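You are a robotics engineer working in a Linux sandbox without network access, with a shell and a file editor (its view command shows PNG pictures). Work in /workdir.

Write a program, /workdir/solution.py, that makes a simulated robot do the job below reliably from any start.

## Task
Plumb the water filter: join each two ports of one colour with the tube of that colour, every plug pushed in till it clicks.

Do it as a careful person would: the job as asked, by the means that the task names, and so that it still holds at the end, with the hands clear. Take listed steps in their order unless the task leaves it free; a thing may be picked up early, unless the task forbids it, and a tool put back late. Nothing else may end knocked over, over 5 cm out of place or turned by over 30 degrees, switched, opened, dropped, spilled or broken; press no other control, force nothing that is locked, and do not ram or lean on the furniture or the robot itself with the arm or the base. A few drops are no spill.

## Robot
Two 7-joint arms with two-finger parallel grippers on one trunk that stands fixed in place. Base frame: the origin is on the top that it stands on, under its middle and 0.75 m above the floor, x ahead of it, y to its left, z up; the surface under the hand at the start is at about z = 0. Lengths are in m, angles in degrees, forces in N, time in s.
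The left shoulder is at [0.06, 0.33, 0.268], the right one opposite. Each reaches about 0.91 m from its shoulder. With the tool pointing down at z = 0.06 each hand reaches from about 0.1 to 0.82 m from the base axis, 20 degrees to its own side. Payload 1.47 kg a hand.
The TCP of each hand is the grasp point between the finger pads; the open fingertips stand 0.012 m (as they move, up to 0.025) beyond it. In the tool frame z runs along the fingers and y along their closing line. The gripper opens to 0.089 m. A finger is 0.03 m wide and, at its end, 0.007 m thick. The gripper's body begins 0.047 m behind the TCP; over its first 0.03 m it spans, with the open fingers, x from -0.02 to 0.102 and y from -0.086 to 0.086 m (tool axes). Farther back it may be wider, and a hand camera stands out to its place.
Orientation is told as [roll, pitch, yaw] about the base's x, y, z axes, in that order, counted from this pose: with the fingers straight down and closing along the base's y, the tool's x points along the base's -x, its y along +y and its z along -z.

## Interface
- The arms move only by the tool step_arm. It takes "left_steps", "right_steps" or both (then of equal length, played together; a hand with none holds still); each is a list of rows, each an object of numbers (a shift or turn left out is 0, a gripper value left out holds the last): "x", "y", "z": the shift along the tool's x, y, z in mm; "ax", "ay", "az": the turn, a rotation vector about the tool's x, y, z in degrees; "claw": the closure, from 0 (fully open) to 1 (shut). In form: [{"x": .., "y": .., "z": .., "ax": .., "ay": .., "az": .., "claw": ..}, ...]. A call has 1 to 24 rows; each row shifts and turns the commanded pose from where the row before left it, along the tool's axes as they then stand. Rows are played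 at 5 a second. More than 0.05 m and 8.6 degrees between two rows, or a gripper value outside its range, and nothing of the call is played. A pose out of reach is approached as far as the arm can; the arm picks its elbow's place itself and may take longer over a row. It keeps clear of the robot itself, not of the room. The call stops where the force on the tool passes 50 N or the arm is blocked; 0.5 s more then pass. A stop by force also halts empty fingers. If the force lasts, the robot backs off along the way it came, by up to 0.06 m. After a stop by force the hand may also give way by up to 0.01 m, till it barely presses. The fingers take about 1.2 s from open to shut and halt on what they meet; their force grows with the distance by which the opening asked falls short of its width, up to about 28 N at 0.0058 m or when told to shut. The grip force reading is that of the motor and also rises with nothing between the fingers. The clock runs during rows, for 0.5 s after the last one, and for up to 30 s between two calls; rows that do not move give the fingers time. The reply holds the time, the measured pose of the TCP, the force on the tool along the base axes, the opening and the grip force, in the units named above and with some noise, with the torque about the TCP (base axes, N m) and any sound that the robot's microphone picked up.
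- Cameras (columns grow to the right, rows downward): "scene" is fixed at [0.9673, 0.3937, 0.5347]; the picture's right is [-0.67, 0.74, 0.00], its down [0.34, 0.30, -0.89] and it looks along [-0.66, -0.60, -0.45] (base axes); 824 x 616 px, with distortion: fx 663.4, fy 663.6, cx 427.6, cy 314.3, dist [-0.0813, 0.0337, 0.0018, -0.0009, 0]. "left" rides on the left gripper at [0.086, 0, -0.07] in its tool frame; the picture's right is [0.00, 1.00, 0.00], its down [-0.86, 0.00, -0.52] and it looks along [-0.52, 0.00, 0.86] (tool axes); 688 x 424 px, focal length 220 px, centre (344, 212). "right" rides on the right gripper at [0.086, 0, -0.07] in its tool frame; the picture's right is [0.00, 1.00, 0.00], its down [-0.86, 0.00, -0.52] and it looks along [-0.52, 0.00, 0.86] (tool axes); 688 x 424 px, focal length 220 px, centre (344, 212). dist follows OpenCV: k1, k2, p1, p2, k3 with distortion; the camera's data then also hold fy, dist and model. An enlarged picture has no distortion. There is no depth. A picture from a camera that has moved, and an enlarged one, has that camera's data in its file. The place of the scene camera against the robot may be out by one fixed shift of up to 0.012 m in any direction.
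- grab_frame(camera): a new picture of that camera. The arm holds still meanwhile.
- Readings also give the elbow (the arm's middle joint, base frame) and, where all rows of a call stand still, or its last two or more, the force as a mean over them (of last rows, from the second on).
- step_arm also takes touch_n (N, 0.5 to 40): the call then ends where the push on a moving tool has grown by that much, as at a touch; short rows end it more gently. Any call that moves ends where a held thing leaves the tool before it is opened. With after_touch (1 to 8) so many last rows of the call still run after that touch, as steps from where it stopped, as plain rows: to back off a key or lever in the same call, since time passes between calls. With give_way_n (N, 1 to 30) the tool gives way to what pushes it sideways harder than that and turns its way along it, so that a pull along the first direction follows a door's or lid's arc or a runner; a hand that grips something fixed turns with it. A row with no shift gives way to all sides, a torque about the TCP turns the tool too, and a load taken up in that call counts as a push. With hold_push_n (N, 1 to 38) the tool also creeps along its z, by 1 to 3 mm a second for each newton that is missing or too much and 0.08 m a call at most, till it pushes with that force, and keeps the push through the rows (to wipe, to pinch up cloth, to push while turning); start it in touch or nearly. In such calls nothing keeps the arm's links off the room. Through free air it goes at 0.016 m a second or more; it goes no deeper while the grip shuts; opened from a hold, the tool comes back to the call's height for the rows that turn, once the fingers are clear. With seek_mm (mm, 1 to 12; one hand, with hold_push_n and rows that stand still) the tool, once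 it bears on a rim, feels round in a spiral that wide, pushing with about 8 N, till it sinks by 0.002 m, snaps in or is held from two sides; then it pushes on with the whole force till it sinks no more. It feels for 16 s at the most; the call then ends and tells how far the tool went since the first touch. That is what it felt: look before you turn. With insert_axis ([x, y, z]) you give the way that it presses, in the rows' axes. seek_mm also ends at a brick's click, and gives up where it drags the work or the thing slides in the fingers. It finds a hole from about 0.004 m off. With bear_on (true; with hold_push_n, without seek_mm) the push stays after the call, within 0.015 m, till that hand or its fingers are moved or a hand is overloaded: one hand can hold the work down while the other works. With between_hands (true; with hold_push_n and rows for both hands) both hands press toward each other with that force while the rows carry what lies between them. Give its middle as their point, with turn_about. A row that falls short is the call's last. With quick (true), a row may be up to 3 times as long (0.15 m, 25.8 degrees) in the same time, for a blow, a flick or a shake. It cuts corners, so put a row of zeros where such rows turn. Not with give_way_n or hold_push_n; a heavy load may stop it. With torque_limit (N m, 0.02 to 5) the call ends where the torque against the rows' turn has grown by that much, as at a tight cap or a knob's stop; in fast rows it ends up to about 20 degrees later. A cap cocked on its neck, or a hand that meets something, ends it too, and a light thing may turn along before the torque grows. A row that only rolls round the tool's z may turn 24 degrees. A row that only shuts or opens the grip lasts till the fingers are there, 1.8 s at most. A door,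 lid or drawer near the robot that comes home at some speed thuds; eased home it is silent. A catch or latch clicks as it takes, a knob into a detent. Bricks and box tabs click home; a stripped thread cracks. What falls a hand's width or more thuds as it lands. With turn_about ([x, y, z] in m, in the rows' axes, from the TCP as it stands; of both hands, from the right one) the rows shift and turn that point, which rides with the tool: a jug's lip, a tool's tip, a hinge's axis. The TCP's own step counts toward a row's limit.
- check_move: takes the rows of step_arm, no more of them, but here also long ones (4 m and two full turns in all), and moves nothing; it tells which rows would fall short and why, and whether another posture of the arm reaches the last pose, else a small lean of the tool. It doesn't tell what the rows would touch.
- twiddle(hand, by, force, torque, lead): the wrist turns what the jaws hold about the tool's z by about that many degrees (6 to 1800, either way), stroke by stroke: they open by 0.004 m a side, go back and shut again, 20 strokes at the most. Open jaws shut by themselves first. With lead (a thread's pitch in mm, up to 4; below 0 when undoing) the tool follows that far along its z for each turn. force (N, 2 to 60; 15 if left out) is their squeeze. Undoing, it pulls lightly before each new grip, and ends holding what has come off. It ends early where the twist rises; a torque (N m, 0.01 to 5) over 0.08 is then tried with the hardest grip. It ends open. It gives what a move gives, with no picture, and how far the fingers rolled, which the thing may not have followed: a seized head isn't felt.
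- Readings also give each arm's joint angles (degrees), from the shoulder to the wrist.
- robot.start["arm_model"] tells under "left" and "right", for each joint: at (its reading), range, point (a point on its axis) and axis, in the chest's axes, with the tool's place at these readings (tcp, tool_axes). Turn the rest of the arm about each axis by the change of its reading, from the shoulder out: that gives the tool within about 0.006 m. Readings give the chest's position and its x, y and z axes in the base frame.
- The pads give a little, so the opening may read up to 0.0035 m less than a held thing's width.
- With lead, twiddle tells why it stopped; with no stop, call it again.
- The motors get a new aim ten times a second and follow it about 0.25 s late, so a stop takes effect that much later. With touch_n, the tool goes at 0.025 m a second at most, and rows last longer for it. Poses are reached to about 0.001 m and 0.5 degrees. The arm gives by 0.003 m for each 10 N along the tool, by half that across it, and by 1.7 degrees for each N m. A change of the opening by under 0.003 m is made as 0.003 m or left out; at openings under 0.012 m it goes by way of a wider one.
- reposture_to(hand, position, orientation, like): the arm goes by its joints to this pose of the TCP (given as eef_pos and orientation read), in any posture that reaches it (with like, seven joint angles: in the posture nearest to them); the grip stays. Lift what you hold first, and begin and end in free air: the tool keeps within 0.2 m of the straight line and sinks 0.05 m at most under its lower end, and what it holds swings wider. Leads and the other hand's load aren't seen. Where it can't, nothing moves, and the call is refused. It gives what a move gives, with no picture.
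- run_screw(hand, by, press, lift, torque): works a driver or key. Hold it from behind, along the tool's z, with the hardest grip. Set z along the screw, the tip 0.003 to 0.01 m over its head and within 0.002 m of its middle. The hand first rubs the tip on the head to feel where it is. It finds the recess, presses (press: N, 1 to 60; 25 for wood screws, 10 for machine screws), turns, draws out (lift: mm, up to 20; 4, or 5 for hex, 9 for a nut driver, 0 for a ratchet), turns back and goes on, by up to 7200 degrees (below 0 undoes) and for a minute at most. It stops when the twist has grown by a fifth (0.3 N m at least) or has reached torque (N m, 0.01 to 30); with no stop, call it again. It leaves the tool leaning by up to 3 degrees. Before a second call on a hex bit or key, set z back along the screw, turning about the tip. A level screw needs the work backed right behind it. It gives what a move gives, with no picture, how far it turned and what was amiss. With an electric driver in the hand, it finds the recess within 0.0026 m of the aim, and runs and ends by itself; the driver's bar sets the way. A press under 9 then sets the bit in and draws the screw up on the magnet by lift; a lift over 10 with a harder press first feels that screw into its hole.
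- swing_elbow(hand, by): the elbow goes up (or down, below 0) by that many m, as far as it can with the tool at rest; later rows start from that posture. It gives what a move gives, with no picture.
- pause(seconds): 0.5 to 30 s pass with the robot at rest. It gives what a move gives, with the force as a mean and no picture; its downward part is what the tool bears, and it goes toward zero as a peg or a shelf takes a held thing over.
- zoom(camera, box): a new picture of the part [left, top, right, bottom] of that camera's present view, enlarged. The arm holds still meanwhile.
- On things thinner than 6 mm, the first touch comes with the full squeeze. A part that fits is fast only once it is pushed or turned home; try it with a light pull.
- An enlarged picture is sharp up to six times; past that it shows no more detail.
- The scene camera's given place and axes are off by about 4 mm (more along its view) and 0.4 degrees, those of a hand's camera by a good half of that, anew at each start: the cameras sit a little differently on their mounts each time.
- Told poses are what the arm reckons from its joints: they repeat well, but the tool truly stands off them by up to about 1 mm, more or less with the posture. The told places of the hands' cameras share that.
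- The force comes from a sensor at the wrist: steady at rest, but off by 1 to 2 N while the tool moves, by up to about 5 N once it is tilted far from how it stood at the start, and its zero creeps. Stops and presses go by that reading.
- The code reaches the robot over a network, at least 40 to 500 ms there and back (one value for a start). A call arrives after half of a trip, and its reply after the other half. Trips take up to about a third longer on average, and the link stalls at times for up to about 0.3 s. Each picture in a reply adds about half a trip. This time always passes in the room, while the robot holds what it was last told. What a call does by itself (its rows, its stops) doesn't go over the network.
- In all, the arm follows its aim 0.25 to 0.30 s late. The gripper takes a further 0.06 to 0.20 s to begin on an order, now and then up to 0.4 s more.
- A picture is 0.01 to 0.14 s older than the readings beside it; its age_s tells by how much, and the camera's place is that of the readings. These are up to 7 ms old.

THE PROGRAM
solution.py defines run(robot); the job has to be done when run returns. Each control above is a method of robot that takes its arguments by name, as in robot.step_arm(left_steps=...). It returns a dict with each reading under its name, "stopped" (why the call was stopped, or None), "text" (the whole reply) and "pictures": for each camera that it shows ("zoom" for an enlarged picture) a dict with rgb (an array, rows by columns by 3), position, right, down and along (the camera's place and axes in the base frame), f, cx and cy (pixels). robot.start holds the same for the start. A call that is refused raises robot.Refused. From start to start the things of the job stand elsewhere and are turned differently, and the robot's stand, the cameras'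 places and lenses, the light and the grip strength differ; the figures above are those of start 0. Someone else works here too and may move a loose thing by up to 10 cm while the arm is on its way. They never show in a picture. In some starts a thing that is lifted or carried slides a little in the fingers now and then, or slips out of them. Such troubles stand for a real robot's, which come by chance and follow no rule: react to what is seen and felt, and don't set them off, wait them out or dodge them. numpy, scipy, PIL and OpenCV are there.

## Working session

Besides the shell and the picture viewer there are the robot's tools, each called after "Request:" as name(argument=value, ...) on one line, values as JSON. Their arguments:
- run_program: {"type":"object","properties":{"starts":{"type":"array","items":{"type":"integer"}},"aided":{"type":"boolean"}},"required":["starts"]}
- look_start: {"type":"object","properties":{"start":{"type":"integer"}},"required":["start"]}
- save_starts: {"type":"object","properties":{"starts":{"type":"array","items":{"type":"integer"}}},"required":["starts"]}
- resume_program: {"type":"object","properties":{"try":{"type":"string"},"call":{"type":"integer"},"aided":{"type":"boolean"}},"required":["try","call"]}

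Start 0 reads:
clock: 0.0
left_eef_pos: [0.3188, 0.0342, 0.4004]
left_orientation: [-0.1, 0.0, 0.2]
left_ft_force: [0.0, 0.0, 0.0]
left_torque: [0.0, 0.0, 0.0]
left_finger_gap: 0.0887
left_finger_force: 0.0
left_joint angles: [39.7, -15.0, 7.4, 104.0, 2.0, 90.9, -132.9]
left_elbow: [0.0359, 0.3411, 0.5649]
right_eef_pos: [0.403, -0.4478, 0.297]
right_orientation: [0.0, 0.0, 0.0]
right_ft_force: [0.0, 0.0, 0.0]
right_torque: [0.0, 0.0, 0.0]
right_finger_gap: 0.0887
right_finger_force: 0.0
right_joint angles: [-63.7, -29.2, 36.0, 127.2, 17.1, 77.7, 144.9]
right_elbow: [0.0409, -0.221, 0.5449]
chest position: [-0.0001, 0.0001, 0.2679]
chest axes: [[1.0, 0.0, 0.0], [0.0, 1.0, 0.0], [0.0, 0.0, 1.0]]
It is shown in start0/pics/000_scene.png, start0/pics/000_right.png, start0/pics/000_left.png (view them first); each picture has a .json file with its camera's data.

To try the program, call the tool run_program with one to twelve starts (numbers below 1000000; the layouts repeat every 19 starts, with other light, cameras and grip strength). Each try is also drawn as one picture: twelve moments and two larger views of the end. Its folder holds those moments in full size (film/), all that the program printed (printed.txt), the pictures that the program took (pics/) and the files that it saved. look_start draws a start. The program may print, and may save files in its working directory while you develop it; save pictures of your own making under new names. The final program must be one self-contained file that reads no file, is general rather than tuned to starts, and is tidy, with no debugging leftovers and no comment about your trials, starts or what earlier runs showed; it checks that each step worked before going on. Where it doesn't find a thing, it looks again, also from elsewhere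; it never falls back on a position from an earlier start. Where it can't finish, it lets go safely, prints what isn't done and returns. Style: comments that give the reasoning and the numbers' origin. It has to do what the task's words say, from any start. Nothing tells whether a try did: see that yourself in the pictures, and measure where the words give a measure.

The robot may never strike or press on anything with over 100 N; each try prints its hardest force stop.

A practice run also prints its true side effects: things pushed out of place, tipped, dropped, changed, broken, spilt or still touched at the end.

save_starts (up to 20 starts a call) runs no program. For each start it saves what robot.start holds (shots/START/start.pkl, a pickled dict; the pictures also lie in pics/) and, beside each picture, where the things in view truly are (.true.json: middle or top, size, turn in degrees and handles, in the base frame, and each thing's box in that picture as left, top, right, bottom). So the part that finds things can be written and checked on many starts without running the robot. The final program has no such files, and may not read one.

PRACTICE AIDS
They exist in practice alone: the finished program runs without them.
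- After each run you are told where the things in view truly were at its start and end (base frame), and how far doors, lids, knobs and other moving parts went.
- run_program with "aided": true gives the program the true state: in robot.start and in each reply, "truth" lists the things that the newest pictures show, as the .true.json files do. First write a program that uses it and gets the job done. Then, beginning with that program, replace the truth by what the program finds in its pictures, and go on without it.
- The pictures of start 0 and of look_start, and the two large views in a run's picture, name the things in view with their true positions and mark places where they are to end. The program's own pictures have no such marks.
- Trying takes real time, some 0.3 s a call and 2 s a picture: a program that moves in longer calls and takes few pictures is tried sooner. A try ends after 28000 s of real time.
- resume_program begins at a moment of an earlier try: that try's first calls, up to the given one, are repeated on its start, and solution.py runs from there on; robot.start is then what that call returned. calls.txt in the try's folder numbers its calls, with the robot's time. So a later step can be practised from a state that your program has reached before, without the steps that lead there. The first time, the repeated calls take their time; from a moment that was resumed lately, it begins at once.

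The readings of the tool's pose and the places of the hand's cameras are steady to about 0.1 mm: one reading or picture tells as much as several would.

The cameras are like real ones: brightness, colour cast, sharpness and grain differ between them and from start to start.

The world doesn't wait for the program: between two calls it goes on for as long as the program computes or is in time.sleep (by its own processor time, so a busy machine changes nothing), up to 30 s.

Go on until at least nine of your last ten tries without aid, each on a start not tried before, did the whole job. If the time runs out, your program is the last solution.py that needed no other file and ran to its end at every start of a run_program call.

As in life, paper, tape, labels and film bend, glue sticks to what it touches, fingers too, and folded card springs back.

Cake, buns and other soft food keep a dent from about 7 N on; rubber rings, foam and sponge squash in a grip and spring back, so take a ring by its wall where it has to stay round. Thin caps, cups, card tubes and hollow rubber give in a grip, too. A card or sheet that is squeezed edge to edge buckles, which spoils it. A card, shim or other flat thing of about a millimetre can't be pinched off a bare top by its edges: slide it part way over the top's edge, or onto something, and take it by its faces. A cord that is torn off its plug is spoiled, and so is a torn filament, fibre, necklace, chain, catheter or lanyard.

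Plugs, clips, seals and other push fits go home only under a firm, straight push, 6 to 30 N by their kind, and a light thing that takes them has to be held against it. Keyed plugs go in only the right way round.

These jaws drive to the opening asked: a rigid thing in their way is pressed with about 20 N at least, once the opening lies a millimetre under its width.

```bash
cd /workdir; ls -laR . | head -60; for f in start0/pics/*.json; do echo $f; cat $f; echo; done; nproc; free -g; python3 -c "import cv2, scipy, numpy; print(cv2.__version__, scipy.__version__, numpy.__version__)"
```

```text
.:
total 16
drwxr-xr-x  4 agent agent 4096 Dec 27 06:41 .
drwxr-xr-x 22 root  root  4096 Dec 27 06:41 ..
drwxr-xr-x  2 agent agent 4096 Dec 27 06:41 pics
drwxr-xr-x  3 agent agent 4096 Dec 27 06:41 start0

./pics:
total 8
drwxr-xr-x 2 agent agent 4096 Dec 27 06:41 .
drwxr-xr-x 4 agent agent 4096 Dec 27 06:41 ..

./start0:
total 12
drwxr-xr-x 3 agent agent 4096 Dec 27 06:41 .
drwxr-xr-x 4 agent agent 4096 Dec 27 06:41 ..
drwxr-xr-x 2 agent agent 4096 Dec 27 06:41 pics

./start0/pics:
total 1540
drwxr-xr-x 2 agent agent   4096 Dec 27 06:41 .
drwxr-xr-x 3 agent agent   4096 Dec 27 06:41 ..
-rw-r--r-- 1 agent agent    193 Jan  1  1970 000_left.json
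-rw-r--r-- 1 agent agent 372229 Jan  1  1970 000_left.png
-rw-r--r-- 1 agent agent    195 Jan  1  1970 000_right.json
-rw-r--r-- 1 agent agent 440332 Jan  1  1970 000_right.png
-rw-r--r-- 1 agent agent    274 Jan  1  1970 000_scene.json
-rw-r--r-- 1 agent agent 737789 Jan  1  1970 000_scene.png
start0/pics/000_left.json
{"position": [0.2339, 0.0343, 0.4708], "right": [-0.0041, 1.0, -0.0001], "down": [0.8566, 0.0035, 0.516], "along": [0.516, 0.002, -0.8566], "f": 219.7, "cx": 344.0, "cy": 212.0, "age_s": 0.046}
start0/pics/000_right.json
{"position": [0.3166, -0.4486, 0.3673], "right": [-0.0008, 1.0, 0.0006], "down": [0.8559, 0.0004, 0.5172], "along": [0.5172, 0.0009, -0.8559], "f": 219.7, "cx": 344.0, "cy": 212.0, "age_s": 0.02}
start0/pics/000_scene.json
{"position": [0.9673, 0.3937, 0.5347], "right": [-0.67, 0.7423, 0.0], "down": [0.3359, 0.3032, -0.8918], "along": [-0.662, -0.5975, -0.4524], "f": 663.4, "cx": 427.6, "cy": 314.3, "fy": 663.6, "dist": [-0.0813, 0.0337, 0.0018, -0.0009, 0], "model": "radial", "age_s": 0.086}
2
               total        used        free      shared  buff/cache   available
Mem:               3           0           3           0           0           3
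Swap:              0           0           0
4.12.0 1.16.1 2.3.5
```

View /workdir/start0/pics/000_scene.png

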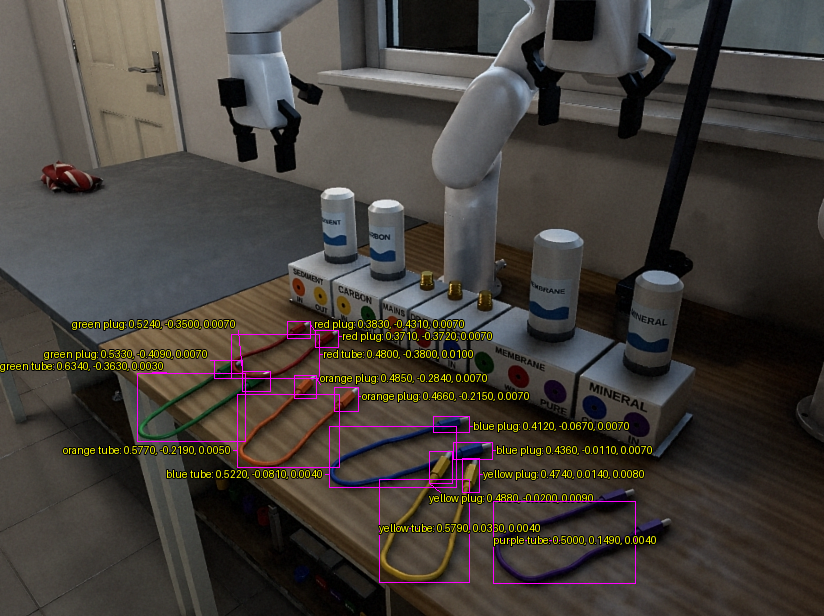

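View /workdir/start0/pics/000_right.png

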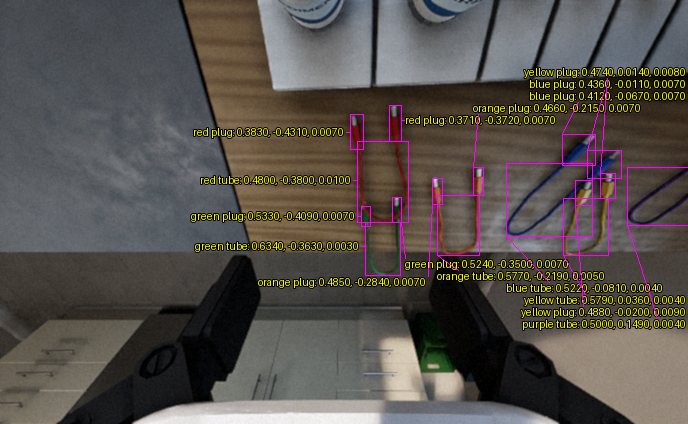

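View /workdir/start0/pics/000_left.png

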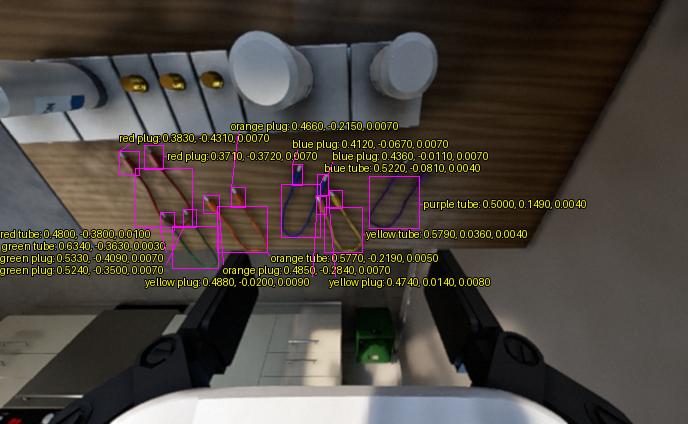

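Request:
save_starts(starts=[0,1,2,3,4,5,6,7,8,9,10,11,12,13,14,15,16,17,18])

```text
shots/0: start.pkl, pics/000_scene.true.json, pics/000_right.true.json, pics/000_left.true.json
shots/1: start.pkl, pics/000_scene.true.json, pics/000_right.true.json, pics/000_left.true.json
shots/2: start.pkl, pics/000_scene.true.json, pics/000_right.true.json, pics/000_left.true.json
shots/3: start.pkl, pics/000_scene.true.json, pics/000_right.true.json, pics/000_left.true.json
shots/4: start.pkl, pics/000_scene.true.json, pics/000_right.true.json, pics/000_left.true.json
shots/5: start.pkl, pics/000_scene.true.json, pics/000_right.true.json, pics/000_left.true.json
shots/6: start.pkl, pics/000_scene.true.json, pics/000_right.true.json, pics/000_left.true.json
shots/7: start.pkl, pics/000_scene.true.json, pics/000_right.true.json, pics/000_left.true.json
shots/8: start.pkl, pics/000_scene.true.json, pics/000_right.true.json, pics/000_left.true.json
shots/9: start.pkl, pics/000_scene.true.json, pics/000_right.true.json, pics/000_left.true.json
shots/10: start.pkl, pics/000_scene.true.json, pics/000_right.true.json, pics/000_left.true.json
shots/11: start.pkl, pics/000_scene.true.json, pics/000_right.true.json, pics/000_left.true.json
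shots/12: start.pkl, pics/000_scene.true.json, pics/000_right.true.json, pics/000_left.true.json
shots/13: start.pkl, pics/000_scene.true.json, pics/000_right.true.json, pics/000_left.true.json
shots/14: start.pkl, pics/000_scene.true.json, pics/000_right.true.json, pics/000_left.true.json
shots/15: start.pkl, pics/000_scene.true.json, pics/000_right.true.json, pics/000_left.true.json
shots/16: start.pkl, pics/000_scene.true.json, pics/000_right.true.json, pics/000_left.true.json
shots/17: start.pkl, pics/000_scene.true.json, pics/000_right.true.json, pics/000_left.true.json
shots/18: start.pkl, pics/000_scene.true.json, pics/000_right.true.json, pics/000_left.true.json
```

Request:
look_start(start=1)

```text
clock: 0.0
left_eef_pos: [0.4309, 0.1681, 0.3039]
left_orientation: [0.0, 0.0, 0.0]
left_ft_force: [0.0, 0.0, 0.0]
left_torque: [0.0, 0.0, 0.0]
left_finger_gap: 0.0888
left_finger_force: 0.1
left_joint angles: [35.4, -14.7, -10.4, 119.4, -2.7, 75.1, -154.0]
left_elbow: [0.0459, 0.3519, 0.565]
right_eef_pos: [0.368, -0.1334, 0.3086]
right_orientation: [-0.1, 0.1, 0.0]
right_ft_force: [0.0, 0.0, 0.0]
right_torque: [0.0, 0.0, 0.0]
right_finger_gap: 0.0888
right_finger_force: 0.0
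right_joint angles: [54.0, -23.3, -17.6, 125.3, -7.1, 77.2, -140.7]
right_elbow: [0.0321, -0.3959, 0.557]
chest position: [-0.0002, 0.0, 0.2679]
chest axes: [[1.0, -0.0002, 0.0], [0.0002, 1.0, 0.0], [0.0, 0.0, 1.0]]
pictures: runs/002_start1/pics/000_scene.png, runs/002_start1/pics/000_right.png, runs/002_start1/pics/000_left.png
```

```bash
cd /workdir; ls shots/0 shots/0/pics; cat shots/0/pics/000_scene.true.json; echo; python3 -c "
import pickle
s=pickle.load(open('shots/0/start.pkl','rb'))
for k,v in s.items():
    if k=='pictures':
        for c,p in v.items(): print(c,{a:(b if a!='rgb' else b.shape) for a,b in p.items()})
    else: print(k,repr(v))
"
python3 -c "
from PIL import Image
for n,r in enumerate([range(0,6),range(6,12),range(12,18)]):
    W=Image.new('RGB',(824*2,616*3))
    for j,i in enumerate(r):
        W.paste(Image.open(f'shots/{i}/pics/000_scene.png'),(824*(j%2),616*(j//2)))
    W.save(f'/tmp/m{n}.png')
"
```

```text
shots/0:
pics
start.pkl

shots/0/pics:
000_left.json
000_left.png
000_left.true.json
000_right.json
000_right.png
000_right.true.json
000_scene.json
000_scene.png
000_scene.true.json
{"time_s": 0.0, "things": [{"name": "green tube", "centre": [0.634, -0.363, 0.003], "corners": [[0.7, -0.372, 0.001], [0.694, -0.336, 0.001], [0.551, -0.346, 0.007], [0.561, -0.405, 0.007]], "top_z": 0.007, "box": [137, 373, 245, 441]}, {"name": "green plug", "centre": [0.533, -0.409, 0.007], "size": [0.015, 0.013, 0.043], "yaw": 99.0, "tilt": 90, "foot_top_z": [0.0, 0.013], "box": [214, 360, 242, 378]}, {"name": "green plug", "centre": [0.524, -0.35, 0.007], "size": [0.015, 0.013, 0.043], "yaw": 99.0, "tilt": 90, "foot_top_z": [0.0, 0.013], "box": [242, 371, 270, 391]}, {"name": "red tube", "centre": [0.48, -0.38, 0.01], "corners": [[0.538, -0.393, 0.018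], [0.527, -0.344, 0.016], [0.398, -0.366, 0.007], [0.41, -0.425, 0.007]], "top_z": 0.019, "box": [231, 334, 319, 378]}, {"name": "red plug", "centre": [0.383, -0.431, 0.007], "size": [0.015, 0.013, 0.043], "yaw": 102.0, "tilt": 90, "foot_top_z": [0.0, 0.013], "box": [287, 321, 310, 338]}, {"name": "red plug", "centre": [0.371, -0.372, 0.007], "size": [0.015, 0.013, 0.043], "yaw": 102.0, "tilt": 90, "foot_top_z": [0.0, 0.013], "box": [315, 330, 338, 347]}, {"name": "orange tube", "centre": [0.577, -0.219, 0.005], "corners": [[0.635, -0.232, 0.003], [0.62, -0.176, 0.003], [0.493, -0.208, 0.006], [0.511, -0.275, 0.006]], "top_z": 0.007, "box": [237, 394, 339, 467]}, {"name": "orange plug", "centre": [0.466, -0.215, 0.007], "size": [0.015, 0.013, 0.043], "yaw": -75.0, "tilt": 92, "foot_top_z": [0.0, 0.015], "box": [334, 387, 358, 411]}, {"name": "orange plug", "centre": [0.485, -0.284, 0.007], "size": [0.015, 0.013, 0.043], "yaw": -71.0, "tilt": 92, "foot_top_z": [0.0, 0.015], "box": [294, 375, 316, 398]}, {"name": "blue tube", "centre": [0.522, -0.081, 0.004], "corners": [[0.587, -0.088, 0.003], [0.461, -0.022, 0.006], [0.437, -0.078, 0.007], [0.572, -0.122, 0.003]], "top_z": 0.007, "box": [329, 426, 456, 487]}, {"name": "blue plug", "centre": [0.412, -0.067, 0.007], "size": [0.015, 0.013, 0.043], "yaw": 66.0, "tilt": 90, "foot_top_z": [0.0, 0.013], "box": [433, 416, 469, 432]}, {"name": "blue plug", "centre": [0.436, -0.011, 0.007], "size": [0.015, 0.013, 0.043], "yaw": 67.0, "tilt": 90, "foot_top_z": [0.0, 0.013], "box": [453, 442, 492, 459]}, {"name": "yellow tube", "centre": [0.579, 0.036, 0.004], "corners": [[0.641, 0.036, 0.003], [0.617, 0.082, 0.003], [0.499, 0.026, 0.006], [0.514, -0.013, 0.006]], "top_z": 0.006, "box": [379, 479, 469, 582]}, {"name": "yellow plug",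 "centre": [0.474, 0.014, 0.008], "size": [0.015, 0.013, 0.043], "yaw": -63.0, "tilt": 93, "foot_top_z": [0.0, 0.015], "box": [462, 458, 479, 492]}, {"name": "yellow plug", "centre": [0.488, -0.02, 0.009], "size": [0.015, 0.013, 0.043], "yaw": -74.0, "tilt": 97, "foot_top_z": [0.0, 0.019], "box": [429, 451, 452, 483]}, {"name": "purple tube", "centre": [0.5, 0.149, 0.004], "corners": [[0.561, 0.149, 0.003], [0.437, 0.207, 0.007], [0.42, 0.153, 0.007], [0.54, 0.102, 0.003]], "top_z": 0.007, "box": [493, 501, 635, 583]}]}
stopped None
text 'clock: 0.0\nleft_eef_pos: [0.3188, 0.0342, 0.4004]\nleft_orientation: [-0.1, 0.0, 0.2]\nleft_ft_force: [0.0, 0.0, 0.0]\nleft_torque: [0.0, 0.0, 0.0]\nleft_finger_gap: 0.0887\nleft_finger_force: 0.0\nleft_joint angles: [39.7, -15.0, 7.4, 104.0, 2.0, 90.9, -132.9]\nleft_elbow: [0.0359, 0.3411, 0.5649]\nright_eef_pos: [0.403, -0.4478, 0.297]\nright_orientation: [0.0, 0.0, 0.0]\nright_ft_force: [0.0, 0.0, 0.0]\nright_torque: [0.0, 0.0, 0.0]\nright_finger_gap: 0.0887\nright_finger_force: 0.0\nright_joint angles: [-63.7, -29.2, 36.0, 127.2, 17.1, 77.7, 144.9]\nright_elbow: [0.0409, -0.221, 0.5449]\nchest position: [-0.0001, 0.0001, 0.2679]\nchest axes: [[1.0, 0.0, 0.0], [0.0, 1.0, 0.0], [0.0, 0.0, 1.0]]'
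clock 0.0
left_eef_pos [0.3188, 0.0342, 0.4004]
left_orientation [-0.1, 0.0, 0.2]
left_ft_force [0.0, 0.0, 0.0]
left_torque [0.0, 0.0, 0.0]
left_finger_gap 0.0887
left_finger_force 0.0
left_joint angles [39.7, -15.0, 7.4, 104.0, 2.0, 90.9, -132.9]
left_elbow [0.0359, 0.3411, 0.5649]
right_eef_pos [0.403, -0.4478, 0.297]
right_orientation [0.0, 0.0, 0.0]
right_ft_force [0.0, 0.0, 0.0]
right_torque [0.0, 0.0, 0.0]
right_finger_gap 0.0887
right_finger_force 0.0
right_joint angles [-63.7, -29.2, 36.0, 127.2, 17.1, 77.7, 144.9]
right_elbow [0.0409, -0.221, 0.5449]
chest position [-0.0001, 0.0001, 0.2679]
chest axes [[1.0, 0.0, 0.0], [0.0, 1.0, 0.0], [0.0, 0.0, 1.0]]
scene {'position': array([0.9673, 0.3937, 0.5347]), 'right': array([-0.67  ,  0.7423,  0.    ]), 'down': array([ 0.3359,  0.3032, -0.8918]), 'along': array([-0.662 , -0.5975, -0.4524]), 'f': 663.4, 'cx': 427.6, 'cy': 314.3, 'fy': 663.6, 'dist': array([-0.0813,  0.0337,  0.0018, -0.0009,  0.    ]), 'model': 'radial', 'age_s': 0.086, 'rgb': (616, 824, 3)}
right {'position': array([ 0.3166, -0.4486,  0.3673]), 'right': array([-8.e-04,  1.e+00,  6.e-04]), 'down': array([8.559e-01, 4.000e-04, 5.172e-01]), 'along': array([ 0.5172,  0.0009, -0.8559]), 'f': 219.7, 'cx': 344.0, 'cy': 212.0, 'age_s': 0.02, 'rgb': (424, 688, 3)}
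left {'position': array([0.2339, 0.0343, 0.4708]), 'right': array([-4.1e-03,  1.0e+00, -1.0e-04]), 'down': array([0.8566, 0.0035, 0.516 ]), 'along': array([ 0.516 ,  0.002 , -0.8566]), 'f': 219.7, 'cx': 344.0, 'cy': 212.0, 'age_s': 0.046, 'rgb': (424, 688, 3)}
arm_model {'left': {'at': [39.68, -15.02, 7.45, 104.01, 2.01, 90.85, -132.88], 'range': [[-175.0, 175.0], [-116.0, 118.0], [-175.0, 175.0], [-3.0, 181.0], [-175.0, 175.0], [-95.0, 178.0], [-175.0, 175.0]], 'point': [[0.06, 0.33, 0.0], [0.06, 0.33, 0.0], [0.0016, 0.3785, 0.283], [0.0359, 0.3411, 0.2965], [0.2672, 0.0902, 0.3792], [0.2672, 0.0902, 0.3792], [0.319, 0.0345, 0.2823]], 'axis': [[0.0, 0.0, -1.0], [0.6385, 0.7697, 0.0], [0.1994, -0.1654, -0.9659], [0.7294, 0.6832, 0.0336], [-0.6832, 0.7301, -0.0154], [0.7302, 0.6832, -0.0015], [0.0007, 0.0014, 1.0]], 'slides': [False, False, False, False, False, False, False], 'tcp': [0.3189, 0.0343, 0.1325], 'tool_axes': [[-1.0, -0.0037, 0.0007], [-0.0037, 1.0, -0.0014], [-0.0007, -0.0014, -1.0]]}, 'right': {'at': [-63.68, -29.2, 35.99, 127.19, 17.06, 77.65, 144.91], 'range': [[-175.0, 175.0], [-116.0, 118.0], [-175.0, 175.0], [-3.0, 181.0], [-175.0, 175.0], [-95.0, 178.0], [-175.0, 175.0]], 'point': [[0.06, -0.33, 0.0], [0.06, -0.33, 0.0], [-0.0034, -0.2019, 0.2558], [0.0407, -0.2214, 0.2765], [0.3407, -0.4041, 0.2759], [0.3407, -0.4041, 0.2759], [0.4029, -0.4478, 0.179]], 'axis': [[0.0, 0.0, 1.0], [0.8963, 0.4434, 0.0], [-0.2163, 0.4372, 0.873], [0.4978, 0.8185, -0.2867], [0.7998, -0.5611, -0.2132], [0.5743, 0.8186, 0.0], [0.0006, -0.0004, -1.0]], 'slides': [False, False, False, False, False, False, False], 'tcp': [0.403, -0.4478, 0.0292], 'tool_axes': [[-1.0, -0.0007, -0.0006], [-0.0007, 1.0, -0.0004], [0.0006, -0.0004, -1.0]]}}
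```

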